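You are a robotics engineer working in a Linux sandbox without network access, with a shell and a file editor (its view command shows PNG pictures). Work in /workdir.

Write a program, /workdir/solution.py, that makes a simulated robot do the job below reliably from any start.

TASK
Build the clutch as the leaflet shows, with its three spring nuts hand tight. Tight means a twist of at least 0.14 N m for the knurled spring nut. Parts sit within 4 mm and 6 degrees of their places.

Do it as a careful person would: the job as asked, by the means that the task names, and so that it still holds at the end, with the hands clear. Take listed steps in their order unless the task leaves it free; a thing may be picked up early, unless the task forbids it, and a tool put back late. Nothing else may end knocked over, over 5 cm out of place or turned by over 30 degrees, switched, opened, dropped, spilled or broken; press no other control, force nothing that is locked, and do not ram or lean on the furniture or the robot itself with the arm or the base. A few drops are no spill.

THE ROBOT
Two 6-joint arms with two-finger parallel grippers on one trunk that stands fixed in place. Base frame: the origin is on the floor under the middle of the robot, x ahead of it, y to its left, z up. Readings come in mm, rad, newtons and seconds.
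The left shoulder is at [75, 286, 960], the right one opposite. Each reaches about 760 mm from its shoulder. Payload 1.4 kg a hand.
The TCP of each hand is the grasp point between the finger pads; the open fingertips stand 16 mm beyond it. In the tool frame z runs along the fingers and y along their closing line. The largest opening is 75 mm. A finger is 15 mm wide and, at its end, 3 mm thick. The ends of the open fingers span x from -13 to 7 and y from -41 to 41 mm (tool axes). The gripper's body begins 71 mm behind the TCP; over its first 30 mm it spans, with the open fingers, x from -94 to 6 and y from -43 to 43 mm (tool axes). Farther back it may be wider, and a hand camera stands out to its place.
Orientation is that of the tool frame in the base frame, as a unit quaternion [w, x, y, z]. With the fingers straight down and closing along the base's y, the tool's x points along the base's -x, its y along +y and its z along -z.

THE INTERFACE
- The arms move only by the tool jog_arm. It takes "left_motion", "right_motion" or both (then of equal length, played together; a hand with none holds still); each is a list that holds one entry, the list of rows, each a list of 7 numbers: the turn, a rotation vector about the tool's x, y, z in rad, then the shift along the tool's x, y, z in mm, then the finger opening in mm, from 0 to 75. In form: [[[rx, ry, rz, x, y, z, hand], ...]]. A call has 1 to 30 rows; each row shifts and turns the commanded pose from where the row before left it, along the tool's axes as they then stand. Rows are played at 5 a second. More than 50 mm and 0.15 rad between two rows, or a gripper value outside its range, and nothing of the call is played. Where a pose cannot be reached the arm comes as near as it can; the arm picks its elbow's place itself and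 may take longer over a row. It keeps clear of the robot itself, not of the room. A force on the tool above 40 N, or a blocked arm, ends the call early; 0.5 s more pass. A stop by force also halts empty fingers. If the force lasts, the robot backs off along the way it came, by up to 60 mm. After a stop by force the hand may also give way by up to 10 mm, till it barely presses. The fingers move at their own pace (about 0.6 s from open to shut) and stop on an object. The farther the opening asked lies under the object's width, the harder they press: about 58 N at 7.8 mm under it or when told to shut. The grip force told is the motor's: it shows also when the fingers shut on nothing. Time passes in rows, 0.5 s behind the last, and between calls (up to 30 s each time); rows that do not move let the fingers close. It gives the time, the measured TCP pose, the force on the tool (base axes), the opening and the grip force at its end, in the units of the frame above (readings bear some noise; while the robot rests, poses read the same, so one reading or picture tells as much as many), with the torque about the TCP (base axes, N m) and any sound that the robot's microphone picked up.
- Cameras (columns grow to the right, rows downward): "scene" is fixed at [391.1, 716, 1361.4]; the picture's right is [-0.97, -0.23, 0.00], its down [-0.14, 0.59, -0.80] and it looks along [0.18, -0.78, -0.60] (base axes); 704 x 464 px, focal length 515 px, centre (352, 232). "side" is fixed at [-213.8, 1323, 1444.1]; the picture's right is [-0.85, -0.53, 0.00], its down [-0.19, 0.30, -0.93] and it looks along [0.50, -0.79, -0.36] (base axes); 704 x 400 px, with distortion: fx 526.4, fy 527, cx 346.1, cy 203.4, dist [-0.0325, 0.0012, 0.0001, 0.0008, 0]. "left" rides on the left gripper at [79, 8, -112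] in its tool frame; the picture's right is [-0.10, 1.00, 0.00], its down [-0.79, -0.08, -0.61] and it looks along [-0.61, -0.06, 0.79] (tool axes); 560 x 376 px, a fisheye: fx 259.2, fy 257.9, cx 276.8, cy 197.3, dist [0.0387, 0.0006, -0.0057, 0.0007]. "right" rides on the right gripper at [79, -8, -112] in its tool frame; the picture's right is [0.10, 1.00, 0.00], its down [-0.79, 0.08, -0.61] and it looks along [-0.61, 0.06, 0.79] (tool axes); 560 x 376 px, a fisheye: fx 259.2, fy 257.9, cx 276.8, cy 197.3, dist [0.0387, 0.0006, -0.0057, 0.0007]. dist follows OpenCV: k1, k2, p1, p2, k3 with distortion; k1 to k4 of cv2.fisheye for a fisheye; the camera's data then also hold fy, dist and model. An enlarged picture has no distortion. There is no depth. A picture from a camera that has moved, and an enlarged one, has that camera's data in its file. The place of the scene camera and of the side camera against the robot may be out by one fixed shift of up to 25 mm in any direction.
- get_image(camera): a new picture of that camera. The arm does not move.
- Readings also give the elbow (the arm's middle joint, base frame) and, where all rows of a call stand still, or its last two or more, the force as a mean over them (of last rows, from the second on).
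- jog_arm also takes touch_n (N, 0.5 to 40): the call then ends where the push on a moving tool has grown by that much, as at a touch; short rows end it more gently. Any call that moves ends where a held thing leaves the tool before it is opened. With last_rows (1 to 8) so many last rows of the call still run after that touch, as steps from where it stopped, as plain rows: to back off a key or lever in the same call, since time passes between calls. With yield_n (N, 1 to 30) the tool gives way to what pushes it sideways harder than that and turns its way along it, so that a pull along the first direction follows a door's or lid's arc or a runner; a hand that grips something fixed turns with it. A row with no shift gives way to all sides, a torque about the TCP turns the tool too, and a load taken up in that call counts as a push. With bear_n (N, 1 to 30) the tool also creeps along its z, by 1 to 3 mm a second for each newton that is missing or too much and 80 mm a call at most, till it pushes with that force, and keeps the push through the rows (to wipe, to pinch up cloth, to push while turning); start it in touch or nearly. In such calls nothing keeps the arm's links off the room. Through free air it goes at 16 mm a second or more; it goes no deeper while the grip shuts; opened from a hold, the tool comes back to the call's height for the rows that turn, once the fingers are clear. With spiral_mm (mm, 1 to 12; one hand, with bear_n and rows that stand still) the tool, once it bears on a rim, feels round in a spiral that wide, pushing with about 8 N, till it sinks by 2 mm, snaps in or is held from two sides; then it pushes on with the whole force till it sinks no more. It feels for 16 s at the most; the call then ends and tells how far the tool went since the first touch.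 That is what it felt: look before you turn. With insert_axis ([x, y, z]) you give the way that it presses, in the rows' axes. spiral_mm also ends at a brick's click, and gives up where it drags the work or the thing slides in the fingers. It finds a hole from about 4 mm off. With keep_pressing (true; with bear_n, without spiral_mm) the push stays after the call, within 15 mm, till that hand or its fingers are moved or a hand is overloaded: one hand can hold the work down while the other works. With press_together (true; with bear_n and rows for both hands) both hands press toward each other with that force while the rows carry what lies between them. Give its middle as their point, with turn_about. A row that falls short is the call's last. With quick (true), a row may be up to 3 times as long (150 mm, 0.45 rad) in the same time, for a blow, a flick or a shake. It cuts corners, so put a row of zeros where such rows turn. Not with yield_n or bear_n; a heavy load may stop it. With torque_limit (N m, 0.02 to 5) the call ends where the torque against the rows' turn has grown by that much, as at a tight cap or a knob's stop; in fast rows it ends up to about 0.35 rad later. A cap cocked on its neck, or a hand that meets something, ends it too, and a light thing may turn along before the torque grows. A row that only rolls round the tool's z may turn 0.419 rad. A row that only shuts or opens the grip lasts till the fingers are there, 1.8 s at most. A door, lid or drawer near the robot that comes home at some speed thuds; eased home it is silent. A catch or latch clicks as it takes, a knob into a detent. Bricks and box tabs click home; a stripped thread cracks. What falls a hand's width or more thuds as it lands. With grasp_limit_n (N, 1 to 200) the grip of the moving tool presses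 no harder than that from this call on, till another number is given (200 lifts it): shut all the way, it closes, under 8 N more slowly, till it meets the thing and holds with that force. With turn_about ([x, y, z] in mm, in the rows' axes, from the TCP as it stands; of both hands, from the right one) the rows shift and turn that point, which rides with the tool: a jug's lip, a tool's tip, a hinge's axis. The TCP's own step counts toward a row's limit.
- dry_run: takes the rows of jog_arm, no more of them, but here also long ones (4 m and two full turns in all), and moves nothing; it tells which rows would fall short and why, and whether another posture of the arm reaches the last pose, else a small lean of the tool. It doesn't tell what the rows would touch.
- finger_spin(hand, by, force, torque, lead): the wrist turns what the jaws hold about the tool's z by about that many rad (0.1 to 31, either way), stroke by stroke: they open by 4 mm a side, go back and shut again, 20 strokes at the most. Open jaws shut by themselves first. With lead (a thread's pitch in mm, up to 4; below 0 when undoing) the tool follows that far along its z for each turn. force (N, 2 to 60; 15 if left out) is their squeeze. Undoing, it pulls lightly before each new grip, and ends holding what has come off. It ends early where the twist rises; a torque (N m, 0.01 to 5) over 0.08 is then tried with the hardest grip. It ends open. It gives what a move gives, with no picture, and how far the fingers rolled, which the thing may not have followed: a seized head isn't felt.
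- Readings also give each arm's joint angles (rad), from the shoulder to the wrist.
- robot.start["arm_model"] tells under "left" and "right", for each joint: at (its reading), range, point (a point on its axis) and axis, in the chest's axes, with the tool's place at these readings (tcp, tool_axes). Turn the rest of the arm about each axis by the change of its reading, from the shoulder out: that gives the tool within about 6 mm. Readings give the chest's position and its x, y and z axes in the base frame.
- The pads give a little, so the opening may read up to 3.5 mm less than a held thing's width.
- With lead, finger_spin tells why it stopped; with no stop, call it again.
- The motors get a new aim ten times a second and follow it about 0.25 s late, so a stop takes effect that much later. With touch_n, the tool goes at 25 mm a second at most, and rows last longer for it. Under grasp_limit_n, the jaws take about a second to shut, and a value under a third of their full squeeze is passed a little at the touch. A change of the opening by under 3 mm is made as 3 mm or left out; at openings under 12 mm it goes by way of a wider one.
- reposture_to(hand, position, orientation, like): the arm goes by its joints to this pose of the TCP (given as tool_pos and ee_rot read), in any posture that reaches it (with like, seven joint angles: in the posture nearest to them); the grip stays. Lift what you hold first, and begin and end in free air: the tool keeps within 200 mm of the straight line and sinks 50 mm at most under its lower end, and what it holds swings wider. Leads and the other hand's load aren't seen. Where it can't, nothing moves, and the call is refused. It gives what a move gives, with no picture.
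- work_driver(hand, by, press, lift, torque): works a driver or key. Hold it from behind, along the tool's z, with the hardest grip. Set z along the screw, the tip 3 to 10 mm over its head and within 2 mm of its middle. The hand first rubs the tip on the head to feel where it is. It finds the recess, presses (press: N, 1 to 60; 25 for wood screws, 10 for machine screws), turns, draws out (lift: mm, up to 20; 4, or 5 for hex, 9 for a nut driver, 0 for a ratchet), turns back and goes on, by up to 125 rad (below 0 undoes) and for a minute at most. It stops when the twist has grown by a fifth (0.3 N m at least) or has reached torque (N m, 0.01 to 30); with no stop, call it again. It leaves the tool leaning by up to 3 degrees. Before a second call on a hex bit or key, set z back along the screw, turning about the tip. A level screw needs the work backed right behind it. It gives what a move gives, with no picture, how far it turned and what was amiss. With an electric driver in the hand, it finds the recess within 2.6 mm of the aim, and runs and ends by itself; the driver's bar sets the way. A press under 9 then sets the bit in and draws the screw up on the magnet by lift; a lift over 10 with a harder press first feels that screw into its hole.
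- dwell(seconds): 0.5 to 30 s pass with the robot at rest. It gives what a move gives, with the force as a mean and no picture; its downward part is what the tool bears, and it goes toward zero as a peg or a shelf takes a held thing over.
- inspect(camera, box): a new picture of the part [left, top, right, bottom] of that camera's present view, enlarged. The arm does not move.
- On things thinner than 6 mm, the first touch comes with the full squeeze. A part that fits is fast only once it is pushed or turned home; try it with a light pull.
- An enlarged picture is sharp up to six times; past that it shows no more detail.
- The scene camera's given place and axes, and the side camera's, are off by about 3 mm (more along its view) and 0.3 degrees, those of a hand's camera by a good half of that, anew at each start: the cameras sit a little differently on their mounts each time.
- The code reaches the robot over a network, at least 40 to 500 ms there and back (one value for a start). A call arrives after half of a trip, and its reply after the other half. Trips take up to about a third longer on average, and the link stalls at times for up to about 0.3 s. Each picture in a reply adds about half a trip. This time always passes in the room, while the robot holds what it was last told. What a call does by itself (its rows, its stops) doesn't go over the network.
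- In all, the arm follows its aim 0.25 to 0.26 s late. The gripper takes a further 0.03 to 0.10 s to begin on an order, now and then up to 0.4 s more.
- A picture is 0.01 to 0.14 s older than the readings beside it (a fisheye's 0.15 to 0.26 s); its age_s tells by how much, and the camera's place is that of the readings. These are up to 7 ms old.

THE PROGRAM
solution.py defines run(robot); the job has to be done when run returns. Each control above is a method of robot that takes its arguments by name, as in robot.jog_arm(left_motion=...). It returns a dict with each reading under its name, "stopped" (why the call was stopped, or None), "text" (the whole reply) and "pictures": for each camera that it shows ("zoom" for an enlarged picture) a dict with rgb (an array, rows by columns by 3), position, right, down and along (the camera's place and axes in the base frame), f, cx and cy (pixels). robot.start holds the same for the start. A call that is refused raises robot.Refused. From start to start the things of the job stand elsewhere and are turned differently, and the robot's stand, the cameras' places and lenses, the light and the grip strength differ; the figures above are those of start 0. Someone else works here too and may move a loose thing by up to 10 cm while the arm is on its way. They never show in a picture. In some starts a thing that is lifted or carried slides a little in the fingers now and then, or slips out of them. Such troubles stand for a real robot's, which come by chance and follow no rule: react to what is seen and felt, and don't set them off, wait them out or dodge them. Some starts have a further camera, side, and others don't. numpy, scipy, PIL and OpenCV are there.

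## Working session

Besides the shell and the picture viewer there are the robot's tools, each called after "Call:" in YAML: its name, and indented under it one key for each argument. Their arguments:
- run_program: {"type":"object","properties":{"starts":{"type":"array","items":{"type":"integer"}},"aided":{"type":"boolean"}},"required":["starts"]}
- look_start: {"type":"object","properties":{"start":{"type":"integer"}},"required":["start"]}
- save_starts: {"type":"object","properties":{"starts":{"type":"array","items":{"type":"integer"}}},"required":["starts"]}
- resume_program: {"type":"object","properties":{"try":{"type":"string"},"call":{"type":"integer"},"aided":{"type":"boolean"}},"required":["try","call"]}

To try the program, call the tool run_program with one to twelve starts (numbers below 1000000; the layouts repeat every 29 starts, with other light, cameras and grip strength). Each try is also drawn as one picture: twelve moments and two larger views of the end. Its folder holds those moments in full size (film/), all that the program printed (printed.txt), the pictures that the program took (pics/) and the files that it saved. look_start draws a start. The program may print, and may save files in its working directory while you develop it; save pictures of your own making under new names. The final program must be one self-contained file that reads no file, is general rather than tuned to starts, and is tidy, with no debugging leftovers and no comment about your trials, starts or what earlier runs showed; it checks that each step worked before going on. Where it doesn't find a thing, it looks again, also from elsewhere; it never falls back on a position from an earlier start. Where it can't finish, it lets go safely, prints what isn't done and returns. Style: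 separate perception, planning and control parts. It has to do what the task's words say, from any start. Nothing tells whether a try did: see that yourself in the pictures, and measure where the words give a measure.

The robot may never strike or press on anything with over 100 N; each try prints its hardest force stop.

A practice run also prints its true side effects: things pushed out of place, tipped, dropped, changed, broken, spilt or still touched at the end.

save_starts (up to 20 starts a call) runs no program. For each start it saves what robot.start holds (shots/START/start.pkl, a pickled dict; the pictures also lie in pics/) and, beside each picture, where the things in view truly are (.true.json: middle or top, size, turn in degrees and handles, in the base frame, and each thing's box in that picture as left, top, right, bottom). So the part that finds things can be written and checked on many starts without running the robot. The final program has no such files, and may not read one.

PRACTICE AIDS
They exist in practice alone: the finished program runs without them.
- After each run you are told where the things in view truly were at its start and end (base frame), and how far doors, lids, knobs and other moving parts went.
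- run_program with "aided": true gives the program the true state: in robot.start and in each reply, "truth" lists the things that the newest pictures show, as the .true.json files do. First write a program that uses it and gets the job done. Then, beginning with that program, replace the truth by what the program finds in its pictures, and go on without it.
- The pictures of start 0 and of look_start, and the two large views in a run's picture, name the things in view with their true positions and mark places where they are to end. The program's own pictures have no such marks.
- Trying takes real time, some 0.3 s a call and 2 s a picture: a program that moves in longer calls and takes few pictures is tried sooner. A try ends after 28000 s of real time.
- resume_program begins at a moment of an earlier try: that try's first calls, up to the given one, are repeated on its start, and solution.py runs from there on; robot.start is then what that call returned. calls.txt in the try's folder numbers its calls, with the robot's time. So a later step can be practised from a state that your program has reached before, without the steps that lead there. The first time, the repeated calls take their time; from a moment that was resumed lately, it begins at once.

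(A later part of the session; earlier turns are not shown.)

```bash
cd /workdir && cat src/f_plan.py
```

```text
from e_world import *


# ======================================================================================
# PLANNING 1: where to look from
# ======================================================================================
CLEAR_Z = TABLE_Z + 125.0
ARMS_APART = 150.0


def tool_axes(azimuth, pitch):
    """Fingers that lean from straight down by pitch toward the azimuth, and close level."""
    return rot_z(azimuth) @ rot([0, -pitch, 0]) @ np.diag([-1.0, 1.0, -1.0])


def lowest(poses, points):
    """The height of the lowest of some points that ride with each pose."""
    return (poses[..., 2, :3] @ points.T).min(-1) + poses[..., 2, 3]


def apart(first, second):
    return float(np.linalg.norm(first[:, None] - second, axis=2).min())


def sightline(bearing, elevation):
    return np.cos(elevation) * heading(bearing) + np.sin(elevation) * UP


def viewpoint(arm, target, radius, wished, distance, avoided=None):
    """A tool pose above the work whose camera sees a disc from near a wished direction and distance."""
    turns = np.array([tool_axes(arm.azimuth_of(target) + a, p)
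                      for a in rad(np.arange(-100, 101, 10)) for p in rad(np.arange(-32, 41, 8))])
    least = max(np.arctan(radius / distance), rad(10))
    rays = unit([(-np.tan(least + more), np.tan(aside), 1.0) for more in rad([0, 6, 12]) for aside in rad([0, -18, 18])])
    turn, ray, factor = (a.ravel() for a in np.meshgrid(range(len(turns)), range(len(rays)), [1, 1.12, 1.25, 1.45]))
    R, ray = turns[turn], rays[ray]
    poses = frames(target - np.einsum("nij,nj->ni", R, arm.mount[:3, 3] + distance * factor[:, None] * ray), R)
    q, margin = arm.postures(poses)
    cost = (np.arccos(np.clip(-np.einsum("nij,nj->ni", R, ray) @ wished, -1, 1)) + np.log(factor)
            + np.maximum(0.3 - margin, 0) + 0.2 * np.abs(ray[:, 1]) + 0.6 * np.abs(ray[:, 0] + 0.25)
            + 0.05 * np.abs(q[:, 5]) + 0.03 * np.abs(q - arm.q).max(1))
    usable = np.flatnonzero((margin > 0.12) & (lowest(poses, arm.outline) > CLEAR_Z))
    for i in usable[np.argsort(cost[usable])]:
        if avoided is None or apart(arm.kinematics.skeleton(q[i]), avoided) > ARMS_APART:
            return poses[i]
    return None


# ======================================================================================
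# PLANNING 2: how to hold a part, and how to get it from where it is to where it goes
# ======================================================================================
Grip = collections.namedtuple("Grip", "pose width cost grounded", defaults=(0.0, False))
Hold = collections.namedtuple("Hold", "cost tool part opening")
Move = collections.namedtuple("Move", "cost arm grip pick place")
NO_HOLD = Hold(np.inf, None, None, None)


def axis_grips(height, pad, width, pitches, azimuths=(0,)):
    """Grips across the axis at a height, with a point of the pads (x, z) there."""
    turns = [tool_axes(rad(a), rad(p)) for a in azimuths for p in pitches]
    return [Grip(frame(height * UP - R @ [pad[0], 0.0, pad[1]], R), width) for R in turns]


def ring_grips(radius, width, thickness, azimuth=0.0):
    """Grips across a ring's width with the pads' contact centred on a radius.

    The fingertips bite below the ring or, failing that, slide in on the ground that it lies on."""
    grips = []
    outline = np.array([(FINGER_BACK, 0, FINGER_END), (FINGER_FRONT, 0, FINGER_END), (-26.0, 0, -10.8), (7.5, 0, -10.8)])
    for side, pitch, (bite, risk) in itertools.product((-1, 1), range(5, 61, 5), ((5.5, 0.0), (4.0, 0.6), (-0.5, 1.5))):
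        ahead, _, up = (outline @ tool_axes(0.0, rad(pitch)).T).T
        level = up[0] + bite + thickness / 2
        contact = (np.interp(level, up[:3], ahead[:3]) + np.interp(level, up[::3], ahead[::3])) / 2
        facing = azimuth + side * np.pi / 2
        position = polar(radius, azimuth, thickness / 2 - level) - contact * heading(facing)
        grips.append(Grip(frame(position, tool_axes(facing, rad(pitch))), width, risk, bite < 0))
    return grips


ANY_PITCH = range(-180, 180, 5)
GRIPS = {FRICTION: ring_grips(49.7, 13.5, 3.0, rad(22.5)),
         STEEL: ring_grips(49.2, 13.0, 2.0),
         PRESSURE: axis_grips(22.0, (2.5, 12.0), 15.5, range(0, 66, 5), range(0, 120, 10)),
         LIFTER: axis_grips(17.0, (2.0, 10.5), 15.5, ANY_PITCH),
         CUP: axis_grips(21.3, (1.5, 9.0), 25.0, range(-115, 116, 5)) + axis_grips(8.0, (2.5, 12.0), 21.0, range(120, 241, 5)),
         SPRING: axis_grips(25.0, (2.5, 12.0), 15.5, range(-90, 91, 5)),
         NUT: axis_grips(9.0, (2.5, 12.0), 18.3, range(-90, 91, 5)) + axis_grips(4.1, (2.5, 12.0), 18.3, range(95, 266, 5))}
HIGHEST_DROP = {FRICTION: 34.0, STEEL: 32.0, LIFTER: 10.0, PRESSURE: 7.0, CUP: 15.0, SPRING: 14.0, NUT: 0.0}
NUT_OPENING = 28.0
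SAFE_LEAN = {CUP: 18.0, NUT: 30.0, SPRING: 7.0}


class Room:
    """What a hand has to keep clear of near a point."""

    def __init__(self, world, centre, but=None):
        near = [(shape, pose) for shape, pose in world.solids(but) if norm((pose[:3, 3] - centre)[:2]) < 220 + shape.radius]
        self.solids = [(shape, inv(pose), shape.bounds(pose)[:, 2].max(), shape.middle(pose)) for shape, pose in near]
        self.cloud = np.vstack([np.zeros((0, 3))] + [apply(pose, shape.cloud) for shape, pose in near])
        self.back = world.bench()[:, 0].max()

    def clearance(self, tool, opening):
        """The hand's least distance from anything, beyond the berths that its pieces want; 6 mm is plenty."""
        model = hand(round(opening))
        corners, berths = apply(tool, model.corners.reshape(-1, 3)), np.repeat(model.BERTHS, 8)
        low = corners[:, 2] - berths
        least = min(6.0, low.min() - TABLE_Z, self.back - corners[:, 0].max())
        for shape, back, top, middle in self.solids:
            near = (low < top + 6) & (np.linalg.norm(corners - middle, axis=1) < shape.radius + shape.height / 2 + 10)
            if near.any():
                least = min(least, (shape.distance(apply(back, corners[near])) - berths[near]).min())
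        if least < 0:
            return least
        points = apply(inv(tool), self.cloud[self.cloud[:, 2] > low.min() - 6])
        return min(least, model.clearance(points[(points[:, 2] < 22) & (np.abs(points[:, 1]) < 55)]))


def strain(arm, tools):
    """What tool poses cost an arm, which must also be able to rise from them; infinite if out of its reach."""
    bottom = lowest(tools, hand(30).corners.reshape(-1, 3))
    q, margin = arm.postures(tools)
    raised = frames(tools[..., :3, 3] + np.maximum(CLEAR_Z + 20 - bottom, 0)[..., None] * UP, tools[..., :3, :3])
    margin = np.minimum(margin, arm.postures(raised)[1] + 0.03)
    pitch = np.arccos(np.clip(-tools[..., 2, 2], -1, 1))
    cost = 4 * np.maximum(0.25 - margin, 0) + 0.1 * np.abs(q[..., 5]) + 0.5 * np.maximum(pitch - rad(25), 0)
    return np.where((margin > 0.055) & (bottom > TABLE_Z - 35), cost, np.inf)


class Site:
    """The ways for an arm to hold a shape at one pose, with each of some grips.

    The part may be let go up to a drop above the pose, or leaning. The hand also has to clear a sweep about the vertical."""

    def __init__(self, arm, room, shape, pose, grips, spares, drop=0.0, leans=(0.0,), sweep=()):
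        self.room, self.grips, self.spares, self.drop, self.sweep, self.pivot = room, grips, spares, drop, sweep, pose[:3, 3]
        held = np.array([grip.pose for grip in grips])[:, None]
        tools = np.concatenate([self.leaning(pose @ shape.turns @ held, rad(lean), shape.radius) for lean in leans], 1)
        self.tools, self.known = tools, {}
        self.costs = np.max([strain(arm, turned(np.eye(4), a * UP, self.pivot) @ tools) for a in (0.0, *sweep)], 0)
        self.costs += np.repeat(np.abs(leans) / (np.abs(leans).max() + 1e-9), len(shape.turns))

    def leaning(self, tools, angle, radius):
        """Tool poses turned about their closing line through the part's foot, which stays clear of the floor."""
        R = Rotation.from_rotvec(angle * tools[..., :3, 1].reshape(-1, 3)).as_matrix().reshape(tools.shape[:2] + (3, 3))
        return frames(self.pivot + radius * abs(np.sin(angle)) * UP - R @ self.pivot, R) @ tools

    def clearance(self, tool, opening, width):
        least = self.room.clearance(tool, opening)
        others = [turned(tool, a * UP, self.pivot) for a in self.sweep] + [shifted(tool, h * UP) for h in (8, 20)]
        for other, gap in [(tool, width)] + [(other, opening) for other in others]:
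            least = min(least, self.room.clearance(other, gap)) if least > 0 else least
        return least

    def best(self, k):
        """The best hold with grip k."""
        if k not in self.known:
            grip, best, found = self.grips[k], NO_HOLD, 0
            for i in np.argsort(self.costs[k]):
                if self.costs[k, i] >= best.cost or found >= 6:
                    break
                hold = min((self.fitted(grip, self.tools[k, i], self.costs[k, i], spare) for spare in self.spares),
                           key=lambda other: other.cost)
                best, found = min(best, hold, key=lambda other: other.cost), found + (hold is not NO_HOLD)
            self.known[k] = best
        return self.known[k]

    def fitted(self, grip, tool, cost, spare):
        """A hold at the height, up to the allowed drop, that best trades the drop against the hand's room."""
        best, rise, opening = NO_HOLD, 0.0, grip.width + spare
        while True:
            raised = shifted(tool, rise * UP)
            clear = self.clearance(raised, opening, grip.width)
            total = cost + 0.06 * rise + 0.35 * max(2.5 - clear, 0) + 0.08 * (max(self.spares) - spare)
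            if clear > 0.3 and total < best.cost:
                best = Hold(total, raised, raised @ inv(grip.pose), opening)
            if clear > 2.3 or rise >= self.drop:
                return best
            rise = min(rise + max(2.0 - clear, 0.8), self.drop)


class Planner:
    def __init__(self, arms, world):
        self.arms, self.world = list(arms), world

    def pick_site(self, arm, thing, pose):
        room = Room(self.world, pose[:3, 3], but=thing)
        return Site(arm, room, thing.shape, pose, GRIPS[thing.shape], (13.0, 8.0))

    def seat_site(self, arm, thing, seat, grips):
        pose, shape = self.world.basket @ seat, thing.shape
        return Site(arm, Room(self.world, pose[:3, 3], but=thing), shape, pose, grips, (7.0,), HIGHEST_DROP[shape],
                    sweep=rad([-20.0, -40.0]) if shape is NUT else ())

    def rest_site(self, arm, thing, pose, grips):
        lean = SAFE_LEAN.get(thing.shape, 0.0) * (tilt_of(pose) < 0.1)
        return Site(arm, Room(self.world, pose[:3, 3], but=thing), thing.shape, pose, grips, (8.0,), 3.0,
                    lean * np.array([0, -0.5, 0.5, -1, 1]) if lean else (0.0,))

    @staticmethod
    def link(arm, source, target):
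        """The best move between two sites, or None."""
        own = np.array([grip.cost for grip in source.grips])
        bounds, best, found = own + source.costs.min(1) + target.costs.min(1), None, 0
        for k in np.argsort(bounds):
            if bounds[k] >= (best.cost if best else np.inf) or found >= 8:
                break
            if source.best(k) is not NO_HOLD and target.best(k) is not NO_HOLD:
                cost, found = own[k] + source.best(k).cost + target.best(k).cost, found + 1
                if not best or cost < best.cost:
                    best = Move(cost, arm, source.grips[k], source.best(k), target.best(k))
        return best

    def picks(self, thing, pose):
        sites = [(arm, self.pick_site(arm, thing, way)) for arm in self.arms for way in thing.shape.ways_up(pose)]
        return [(arm, site) for arm, site in sites if np.isfinite(site.costs).any()]

    def cheapest(self, picks, target):
        """The best move from any of some pick sites to the site that a function gives for an arm."""
        targets = {arm: target(arm) for arm in {arm for arm, _ in picks}}
        moves = (self.link(arm, site, targets[arm]) for arm, site in picks)
        return min(filter(None, moves), key=lambda move: move.cost, default=None)

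    def to_seat(self, thing, picks, seat):
        return self.cheapest(picks, lambda arm: self.seat_site(arm, thing, seat, GRIPS[thing.shape]))

    def to_rest(self, thing, picks, pose):
        return self.cheapest(picks, lambda arm: self.rest_site(arm, thing, pose, GRIPS[thing.shape]))

    def free_spots(self, thing):
        """Places to put a thing down: a plate on free rails, a small part on flat ground near either arm or both."""
        world, others = self.world, self.world.solids(but=thing)
        if thing.shape in PLATES:
            return sorted(world.rests(but=thing), key=lambda rest: norm(rest - thing.middle))
        trays = [(shape, pose) for shape, pose in others if isinstance(shape, Tray)]
        grid = list(itertools.product(range(-165, 126, 12), range(-165, 166, 12), [0]))
        points = np.vstack([apply(pose, grid) for _, pose in trays])
        points[:, 2] = world.floor(points)
        cloud = np.vstack([apply(pose, shape.cloud) for shape, pose in others])
        room = cKDTree(cloud[:, :2]).query(points[:, :2])[0]
        points, room = points[(room > 19) & (points[:, 2] < TRAY_Z + 1)], room[(room > 19) & (points[:, 2] < TRAY_Z + 1)]
        reach = np.array([np.linalg.norm((points - arm.kinematics.base)[:, :2], axis=1) for arm in self.arms])
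        own = np.argmin([norm((thing.middle - arm.kinematics.base)[:2]) for arm in self.arms])
        spots = []
        for cost, count in ((np.abs(reach[own] - 400), 3), (reach.max(0), 2), (np.abs(reach[1 - own] - 400), 1)):
            cost = cost - 3 * np.minimum(room, 35)
            for _ in range(count):
                spots.append(points[cost.argmin()])
                cost = cost + 1000 * (np.linalg.norm(points - spots[-1], axis=1) < 45)
        return spots

    def standing(self, thing):
        return [frame(spot) for spot in self.free_spots(thing)]

    def lying(self, thing):
        """Poses in which a small part would lie on the free spots, the ones across the arms' reach first."""
        shape, poses = thing.shape, []
        for aside, spot in itertools.product(rad([90, -90, 60, -60, 120, -120, 30, -30, 150, -150, 0, 180]), self.free_spots(thing)[:2]):
            arm = min(self.arms, key=lambda arm: norm((spot - arm.kinematics.base)[:2]))
            pose = frame(R=rot_z(arm.azimuth_of(spot) + aside) @ rot([0, rad(LYING[shape]), 0]))
            poses.append(shifted(pose, spot - [*shape.middle(pose)[:2], lowest(pose, shape.cloud)]))
        return poses

    def next_move(self, thing, seat):
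        """The move that seats a thing, or else one that puts it down in a better way; and that resting pose."""
        picks = self.picks(thing, thing.pose)
        direct = self.to_seat(thing, picks, seat)
        if direct or not picks:
            return direct, None
        handy = [pose for pose in self.standing(thing) if self.to_seat(thing, self.picks(thing, pose), seat)]
        for pose in handy:
            move = self.to_rest(thing, picks, pose)
            if move:
                return move, pose
        fallback = None, None
        for pose in self.lying(thing) if thing.shape in LYING else []:
            move = self.to_rest(thing, picks, pose)
            if move:
                later = self.picks(thing, pose)
                if any(self.to_rest(thing, later, upright) for upright in handy[:3]):
                    return move, pose
                fallback = fallback if fallback[0] else (move, pose)
        return fallback

    def placing(self, arm, thing, width, seat=None, rest=None):
        """The best hold for letting go of the held thing, as it now sits in the hand, at a seat or a resting pose."""
        grips = [Grip(inv(self.world.estimator.local("part")), width)]
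        site = self.seat_site(arm, thing, seat, grips) if rest is None else self.rest_site(arm, thing, rest, grips)
        return None if site.best(0) is NO_HOLD else site.best(0)

    def dumping(self, arm, thing, lean):
        """A free spot, and the tool pose that brings whatever the hand holds down to the ground there."""
        held = thing.shape.middle(self.world.estimator.local("part"))
        for spot, pitch in itertools.product(self.free_spots(thing), rad([15, 30, 45, 0])):
            R = rot(lean * heading(arm.azimuth_of(spot))) @ tool_axes(arm.azimuth_of(spot), pitch)
            tool = frame(spot - [*(R @ held)[:2], lowest(frame(R=R), arm.outline) - 2.0], R)
            if np.isfinite(strain(arm, tool)) and Room(self.world, spot, but=thing).clearance(tool, arm.gap + 15) > 0:
                return spot, tool
        return None, None

    def seat(self, shape):
        """Where the next part of a shape goes, in the basket's frame; a nut is first set on its stud's end."""
        built = self.world.built
        stack = FLOOR + sum(other.height for other, _ in built if other in (FRICTION, STEEL))
        if shape in PLATES or shape is LIFTER:
            return frame((FLOOR if shape is LIFTER else stack) * UP)
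        plate = next(pose for other, pose in built if other is PRESSURE)
        stud = next(stud for stud in STUDS if all(other is not shape or norm(pose[:2, 3] - stud[:2]) > 10 for other, pose in built))
        guides = [pose[:3, 3] for other, pose in built if other is CUP] if shape is SPRING else apply(plate, STUDS)
        guide = min(guides, key=lambda point: norm((point - stud)[:2]))
        share, height = {CUP: (0.6, CUP_SEAT), SPRING: (1.0, CUP_SEAT + 1.5), NUT: (0.0, NUT_START)}[shape]
        return frame([*(stud + share * (guide - stud))[:2], height])

    def strokes(self, nut, widest=rad(90)):
        """The arm, its grip at the start of a clockwise stroke and the angle of the stroke that turns a nut best."""
        pose = frame([*nut.pose[:2, 3], TABLE_Z + NUT_SEAT])
        room, step, best = Room(self.world, pose[:3, 3], but=nut), rad(5), (-np.inf, None, None, 0.0)
        for arm, pitch in itertools.product(self.arms, range(5, 71, 5)):
            azimuths = deg(arm.azimuth_of(pose[:3, 3])) + np.arange(70, -71, -5)
            grips = np.array([grip.pose for grip in axis_grips(7.5, (1.5, 10.0), 18.3, [pitch], azimuths)])
            costs, run = strain(arm, pose @ grips), []
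            for i in range(len(grips)):
                free = costs[i] < 1.1 and room.clearance(pose @ grips[i], NUT_OPENING) > 2.0
                run = (run + [i])[-int(widest / step) - 1:] if free else []
                worth = step * len(run) - 0.5 * costs[run].max(initial=0.0)
                if len(run) > 4 and worth > best[0]:
                    best = worth, arm, grips[run[0]], step * (len(run) - 1)
        return best[1:]
```

```bash
cd /workdir && cat src/g_control.py
```

```text
from f_plan import *


# ======================================================================================
# CONTROL 1: moving an arm by true poses, and taking pictures
# ======================================================================================
class Trouble(Exception):
    """A step did not work; the job looks again and tries anew."""


class Swung(Trouble):
    """The fingers have closed in on a part, but they still hold it."""


class Lost(Trouble):
    """A part is no longer where it was; it is likely to be near a place."""

    def __init__(self, message, place):
        super().__init__(message)
        self.place = place


class Arm:
    SAG = 7.0

    def __init__(self, rig, name, kinematics):
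        self.rig, self.name, self.kinematics, self.estimator = rig, name, kinematics, rig.estimator
        self.read = None
        self.note(rig.robot.start)
        self.command, self.opening, self.in_step = self.read, min(self.gap, 75.0), True
        self.lens = View(name, rig.robot.start["pictures"][name])
        self.mount = inv(self.read) @ self.lens.read_pose
        self.load, self.load_gap, self.hang = None, 0.0, 0.0

    def note(self, reply):
        """Take in the readings; the joint angles are made to agree with the finer pose reading."""
        name, before = self.name, self.read
        q = np.array(reply[name + "_joint angles"])[MOVING_JOINTS]
        position = np.array(reply[name + "_tool_pos"])
        stated = Rotation.from_quat(np.roll(reply[name + "_ee_rot"], -1)).as_matrix()
        T, J = self.kinematics.jacobian(q)
        weight = np.r_[[1 / 0.1] * 3, [1 / 0.0007] * 3]
        A = np.vstack([J * weight[:, None], np.eye(6) / 0.0007])
        q = q + np.linalg.lstsq(A, np.r_[weight * offset(frame(position, stated), T), np.zeros(6)], rcond=None)[0]
        read = frame(position, self.kinematics.forward(q)[:3, :3])
        if before is not None and not np.array_equal(q, self.q):
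            moved = offset(read, before)
            self.estimator.travelled(name, norm(moved[:3]) + 200 * norm(moved[3:]), q - self.q)
        self.q, self.read, self.gap = q, read, reply[name + "_finger_gap"]
        self.force, self.torque = np.array(reply[name + "_wrist_force"]), np.array(reply[name + "_wrist_torque"])

    @property
    def pose(self):
        return self.estimator.tool(self.name, self.q, self.read)

    @property
    def camera(self):
        return self.pose @ self.estimator.mount(self.name, self.mount)

    @property
    def other(self):
        return next(arm for arm in self.rig.arms.values() if arm is not self)

    @property
    def skeleton(self):
        return self.kinematics.skeleton(self.q)

    @property
    def outline(self):
        """The outermost points of the hand and of what it holds, in the tool's frame."""
        corners = hand(round(self.gap)).corners.reshape(-1, 3)
        return np.vstack([corners, self.load.bounds(self.estimator.local("part"))]) if self.load else corners

    def twist_about(self, point):
        """The torque (N m) that is felt about the vertical through a point, the joints' friction included."""
        return self.torque[2] + np.cross(self.pose[:3, 3] - point, self.force)[2] / 1000

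    def azimuth_of(self, point):
        away = np.asarray(point) - self.kinematics.base
        return float(np.arctan2(away[1], away[0]))

    def postures(self, poses):
        """Roughly, the joint readings for true tool poses, and how far they are from the limits of reach."""
        errors, x = self.estimator.errors[self.name], self.estimator.state(self.name)
        poses = poses @ inv(nudged(np.eye(4), x[ArmErrors.TOOL]))
        poses[..., :3, 3] -= errors.shift(x, poses)
        q, spare = self.kinematics.solve(poses)
        q = q - errors.slack(x, q)
        return q, self.kinematics.margin(q, spare)

    def reading_for(self, pose):
        """The reading at which the tool truly has a pose."""
        read = pose
        for _ in range(4):
            read = read @ inv(self.estimator.tool(self.name, self.kinematics.solve(read)[0], read)) @ pose
        return read

    def play(self, commands, openings=None, **options):
        """Send commanded poses, in the frame of the readings, as rows; tell why they were cut short, if so."""
        openings = [self.opening] * len(commands) if openings is None else openings
        for first in range(0, len(commands), 30):
            rows, last = [], self.command
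            for pose, opening in zip(commands[first:first + 30], openings[first:first + 30]):
                step = inv(last) @ pose
                rows.append([*map(float, rotvec(step[:3, :3])), *map(float, step[:3, 3]), float(opening)])
                last = pose
            reply = self.rig.move("jog_arm", **{self.name + "_motion": [rows]}, **options)
            self.command, self.opening = last, rows[-1][6]
            reason = reply["stopped"] or next((f"{key}: {reply[key]}" for key in reply if "out of reach" in key), None)
            if reason:
                self.command, self.in_step = shifted(self.read, self.SAG * UP), False
            if self.load and abs(self.gap - self.load_gap) > 0.8: log("  gap", self.load_gap, self.gap)  # DEV
            self.check_load()
            if reason:
                return reason
        return None

    def check_load(self):
        if self.load and self.gap < self.load_gap - min(4.5, self.load_gap / 2):
            load, self.load = self.load, None
            self.set_opening(self.opening)
            if self.gap < 0.6:
                raise Lost(f"the {load.name} slipped out of the {self.name} hand", self.pose[:3, 3])
            self.load, self.load_gap = load, self.gap
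            raise Swung(f"the {load.name} has swung round in the {self.name} hand")

    def resume(self):
        """After a call was cut short, tie the commanded pose to the present one again, if the arm has room for that."""
        if not self.in_step:
            goal = shifted(self.read, self.SAG * UP)
            with contextlib.suppress(Trouble):
                self.rig.move("reposture_to", hand=self.name, position=goal[:3, 3].tolist(),
                              orientation=np.roll(Rotation.from_matrix(goal[:3, :3]).as_quat(), 1).tolist(),
                              like=np.insert(self.q, 2, 0.0).tolist())
                self.command, self.in_step = goal, True
            if not self.in_step: log("resume refused")  # DEV

    @staticmethod
    def straight(start, goal, step, turn=0.1):
        way = offset(goal, start)
        count = int(max(1, np.ceil(norm(way[:3]) / step), np.ceil(norm(way[3:]) / turn)))
        return [nudged(start, way * (i + 1) / count) for i in range(count)]

    def swing_over(self, start, goal, step):
        """Commands along an eased line in joint space, lifted where the hand or its load would dip."""
        q = self.kinematics.solve(np.array([start, goal]))[0]
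        outline = self.outline
        for count in itertools.count(2):
            t = np.linspace(0, 1, count + 1)
            postures = q[0] + np.outer(t - np.sin(2 * np.pi * t) / (8 * np.pi), q[1] - q[0])
            poses = [start, *map(self.kinematics.forward, postures[1:-1]), goal]
            hops = np.array([offset(b, a) for a, b in zip(poses, poses[1:])])
            if np.linalg.norm(hops[:, :3], axis=1).max() < step and np.linalg.norm(hops[:, 3:], axis=1).max() < 0.11:
                break
        heights = [lowest(self.estimator.tool(self.name, *pair), outline) for pair in zip(postures, poses)]
        level = min(heights[0], heights[-1], CLEAR_Z + self.SAG)
        return [shifted(pose, max(level - height, 0) * UP) for pose, height in zip(poses[1:], heights[1:])], postures

    def travel(self, goal, opening=None, precedence=True):
        """Rise clear of the work, swing over and come down to a true pose; the other arm gives way if need be."""
        reason = ""
        for _ in range(3):
            rise, drop = (max(CLEAR_Z - lowest(pose, self.outline), 0.0) for pose in (self.pose, goal))
            if rise > 10:
                self.play(self.straight(self.command, shifted(self.command, (rise + 5) * UP), 15.0))
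            if precedence and "other arm" in reason:
                self.other.park(precedence=False)
            self.resume()
            over = shifted(self.reading_for(shifted(goal, drop * UP)), self.SAG * UP)
            commands, postures = self.swing_over(self.command, over, 25.0 if self.load else 35.0)
            gaps = [apart(self.kinematics.skeleton(q), self.other.skeleton) for q in postures]
            if precedence and min(gaps) < min(ARMS_APART - 25, max(gaps[0] - 5, gaps[-1] + 1)):
                self.other.park(precedence=False)
            if drop:
                commands += self.straight(over, shifted(self.reading_for(goal), self.SAG * UP), 15.0)
            commands += commands[-1:] * 2
            reason = self.play(commands, None if opening is None else [opening] * len(commands))
            if not reason:
                log("travel", self.name, "lag", fmt(offset(self.read, self.command)), "r %.0f" % norm((self.read[:3, 3] - self.kinematics.base)[:2]))  # DEV
                self.hang = self.read[2, 3] - self.command[2, 3]
                return
        raise Trouble(f"the {self.name} arm did not get to its goal")

    def park(self, precedence=True):
        spot = frame([*(self.kinematics.base[:2] + [250, 0]), TABLE_Z + 250], tool_axes(0.0, 0.0))
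        if norm(offset(spot, self.pose)) > 45:
            self.travel(spot, precedence=precedence)

    def shift(self, step, pace=10.0, **options):
        """Move by a step (a shift, or a shift and a turn) from the present command."""
        commands = self.straight(self.command, nudged(self.command, np.r_[step, np.zeros(6 - len(step))]), pace)
        return self.play(commands + commands[-1:], **options)

    def set_opening(self, opening, **options):
        return self.play([self.command] * 2, [opening] * 2, **options)

    @property
    def pressing(self):
        """How much farther (mm) the command lies below the tool than when it came down through free air."""
        return self.read[2, 3] - self.command[2, 3] - self.hang

    def miss(self, goal, point):
        """What a point of the tool still has to shift, and the tool to turn, to reach a goal pose."""
        pose = self.pose
        return np.r_[apply(goal, point) - apply(pose, point), offset(goal, pose)[3:]]

    def correct(self, step, point):
        """Shift and turn the command about a point of the tool, never far from where the tool is."""
        wanted = turned(shifted(self.command, step[:3]), step[3:], apply(self.command, point) + step[:3])
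        resting = shifted(self.read, self.SAG * UP)
        limit = np.r_[[9.0] * 2, 16.0, [rad(6)] * 3] + np.abs(step) * (norm(step[:3]) > 8)
        commands = self.straight(self.command, nudged(resting, np.clip(offset(wanted, resting), -limit, limit)), 6.0, 0.05)
        if self.play(commands + commands[-1:]):
            raise Trouble(f"the {self.name} arm was stopped")

    def settle(self, goal, point, across, upright, turn_deg, tries=8):
        """Correct the command until the tool rests at a goal pose, within some tolerances; tell if it does."""
        trace = []  # DEV
        for attempt in range(tries + 1):
            miss = self.miss(goal, point)
            trace.append(fmt(miss))  # DEV
            close = norm(miss[:2]) < across and abs(miss[2]) < upright and norm(miss[3:]) < rad(turn_deg)
            if close or attempt == tries:
                log("  settle", attempt, trace[0], "->", trace[-1], "press %.1f" % self.pressing, "" if close else "UNSETTLED")  # DEV
                return close
            miss[2] *= abs(miss[2]) > 0.6 * upright
            self.correct(0.8 * miss, point)

    def lower(self, goal, point, pace=3.0, most=7.0, patience=1):
        """Come straight down to a goal pose, pressing no farther than most; tell the height that is left.

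        Where it is held up, the tool keeps feeling toward the goal's vertical for some more steps."""
        trace = []  # DEV
        for _ in range(60):
            miss = self.miss(goal, point)
            trace.append("%.1f,%.1f,%.1f/%.0f" % (*miss[:3], self.pressing))  # DEV
            patience -= self.pressing > most - 1.5
            if miss[2] > -0.7 or patience < 0:
                break
            step = miss * np.r_[[0.7 if norm(miss[:2]) > 0.3 else 0.0] * 2, 1.0, [0.5] * 3]
            step[2] = max(step[2] + np.clip(self.pressing - 1.0, 0.0, -0.6 * step[2]), -pace, self.pressing - most)
            self.correct(step, point)
        log("  lower", " ".join(trace), "turn", np.round(deg(miss[3:]), 1))  # DEV
        return -miss[2]


class Rig:
    """The robot with its two arms, its cameras and what has been learnt about them."""

    def __init__(self, robot):
        self.robot = robot
        start = robot.start
        chest = frame(start["chest position"], Rotation.from_matrix(np.array(start["chest axes"]).T).as_matrix())
        kinematics = {name: Kinematics(start["arm_model"][name], chest) for name in ("left", "right")}
        self.estimator = Estimator(kinematics)
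        self.arms = {name: Arm(self, name, k) for name, k in kinematics.items()}
        self.fixed = {name: View(name, picture) for name, picture in start["pictures"].items()
                      if name not in self.arms}

    def ask(self, tool, **arguments):
        try:
            reply = getattr(self.robot, tool)(**arguments)
        except self.robot.Refused as refusal:
            raise Trouble(f"{tool} was refused: {refusal}") from refusal
        replied(tool, reply)  # DEV
        return reply

    def move(self, tool, **arguments):
        reply = self.ask(tool, **arguments)
        for arm in self.arms.values():
            arm.note(reply)
        return reply

    def register(self, view):
        if view.camera in self.arms:
            arm = self.arms[view.camera]
            view.q, view.mount, view.read_tool = arm.q, arm.mount, arm.read
        view.pose = self.estimator.camera(view)
        view.blockers = [(hand(round(arm.gap)), arm.pose) for arm in self.arms.values()]
        return view

    def picture(self, camera):
        return self.register(View(camera, self.ask("get_image", camera=camera)["pictures"][camera]))

    def zoom(self, camera, points, padding=8.0):
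        """An enlarged picture that holds the points with some padding (mm), or None if they are out of view."""
        if camera in self.arms:
            lens, pose = self.arms[camera].lens, self.arms[camera].camera
        else:
            lens = self.fixed[camera]
            pose = self.estimator.camera(lens)
        points = np.atleast_2d(points)
        pixels = lens.project(points, pose)
        pad = padding * lens.focal[0] / np.linalg.norm(points - pose[:3, 3], axis=1).min()
        low, high = np.maximum(pixels.min(0) - pad, 0), np.minimum(pixels.max(0) + pad, lens.size)
        if (high - low).min() < 8:
            return None
        box = [int(low[0]), int(low[1]), int(np.ceil(high[0])), int(np.ceil(high[1]))]
        return self.register(View(camera, self.ask("inspect", camera=camera, box=box)["pictures"]["zoom"]))

    def calibrate_mount(self, arm):
        """Learn how a hand's camera sits from where its own fingers show."""
        fingers = Fingers(arm.gap)
        view = self.register(arm.lens)
        for _ in range(2):
            view.blockers = []
            H = self.estimator.sighting(view, lambda x: self.estimator.tool(arm.name, arm.q, arm.read, x), ())
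            fit = locate(view, fingers, arm.pose, H @ self.estimator.P @ H.T + spread(0.3, 0.05))
            if fit.quality > 0.55:
                self.estimator.see_fingers(view, fit)
            log("mount", arm.name, fit.quality, fmt(self.estimator.state(arm.name)[ArmErrors.MOUNT]))  # DEV
            view = view is arm.lens and self.zoom(arm.name, apply(arm.pose, fingers.edges(arm.mount[:3, 3])[0]), 3.0)
```

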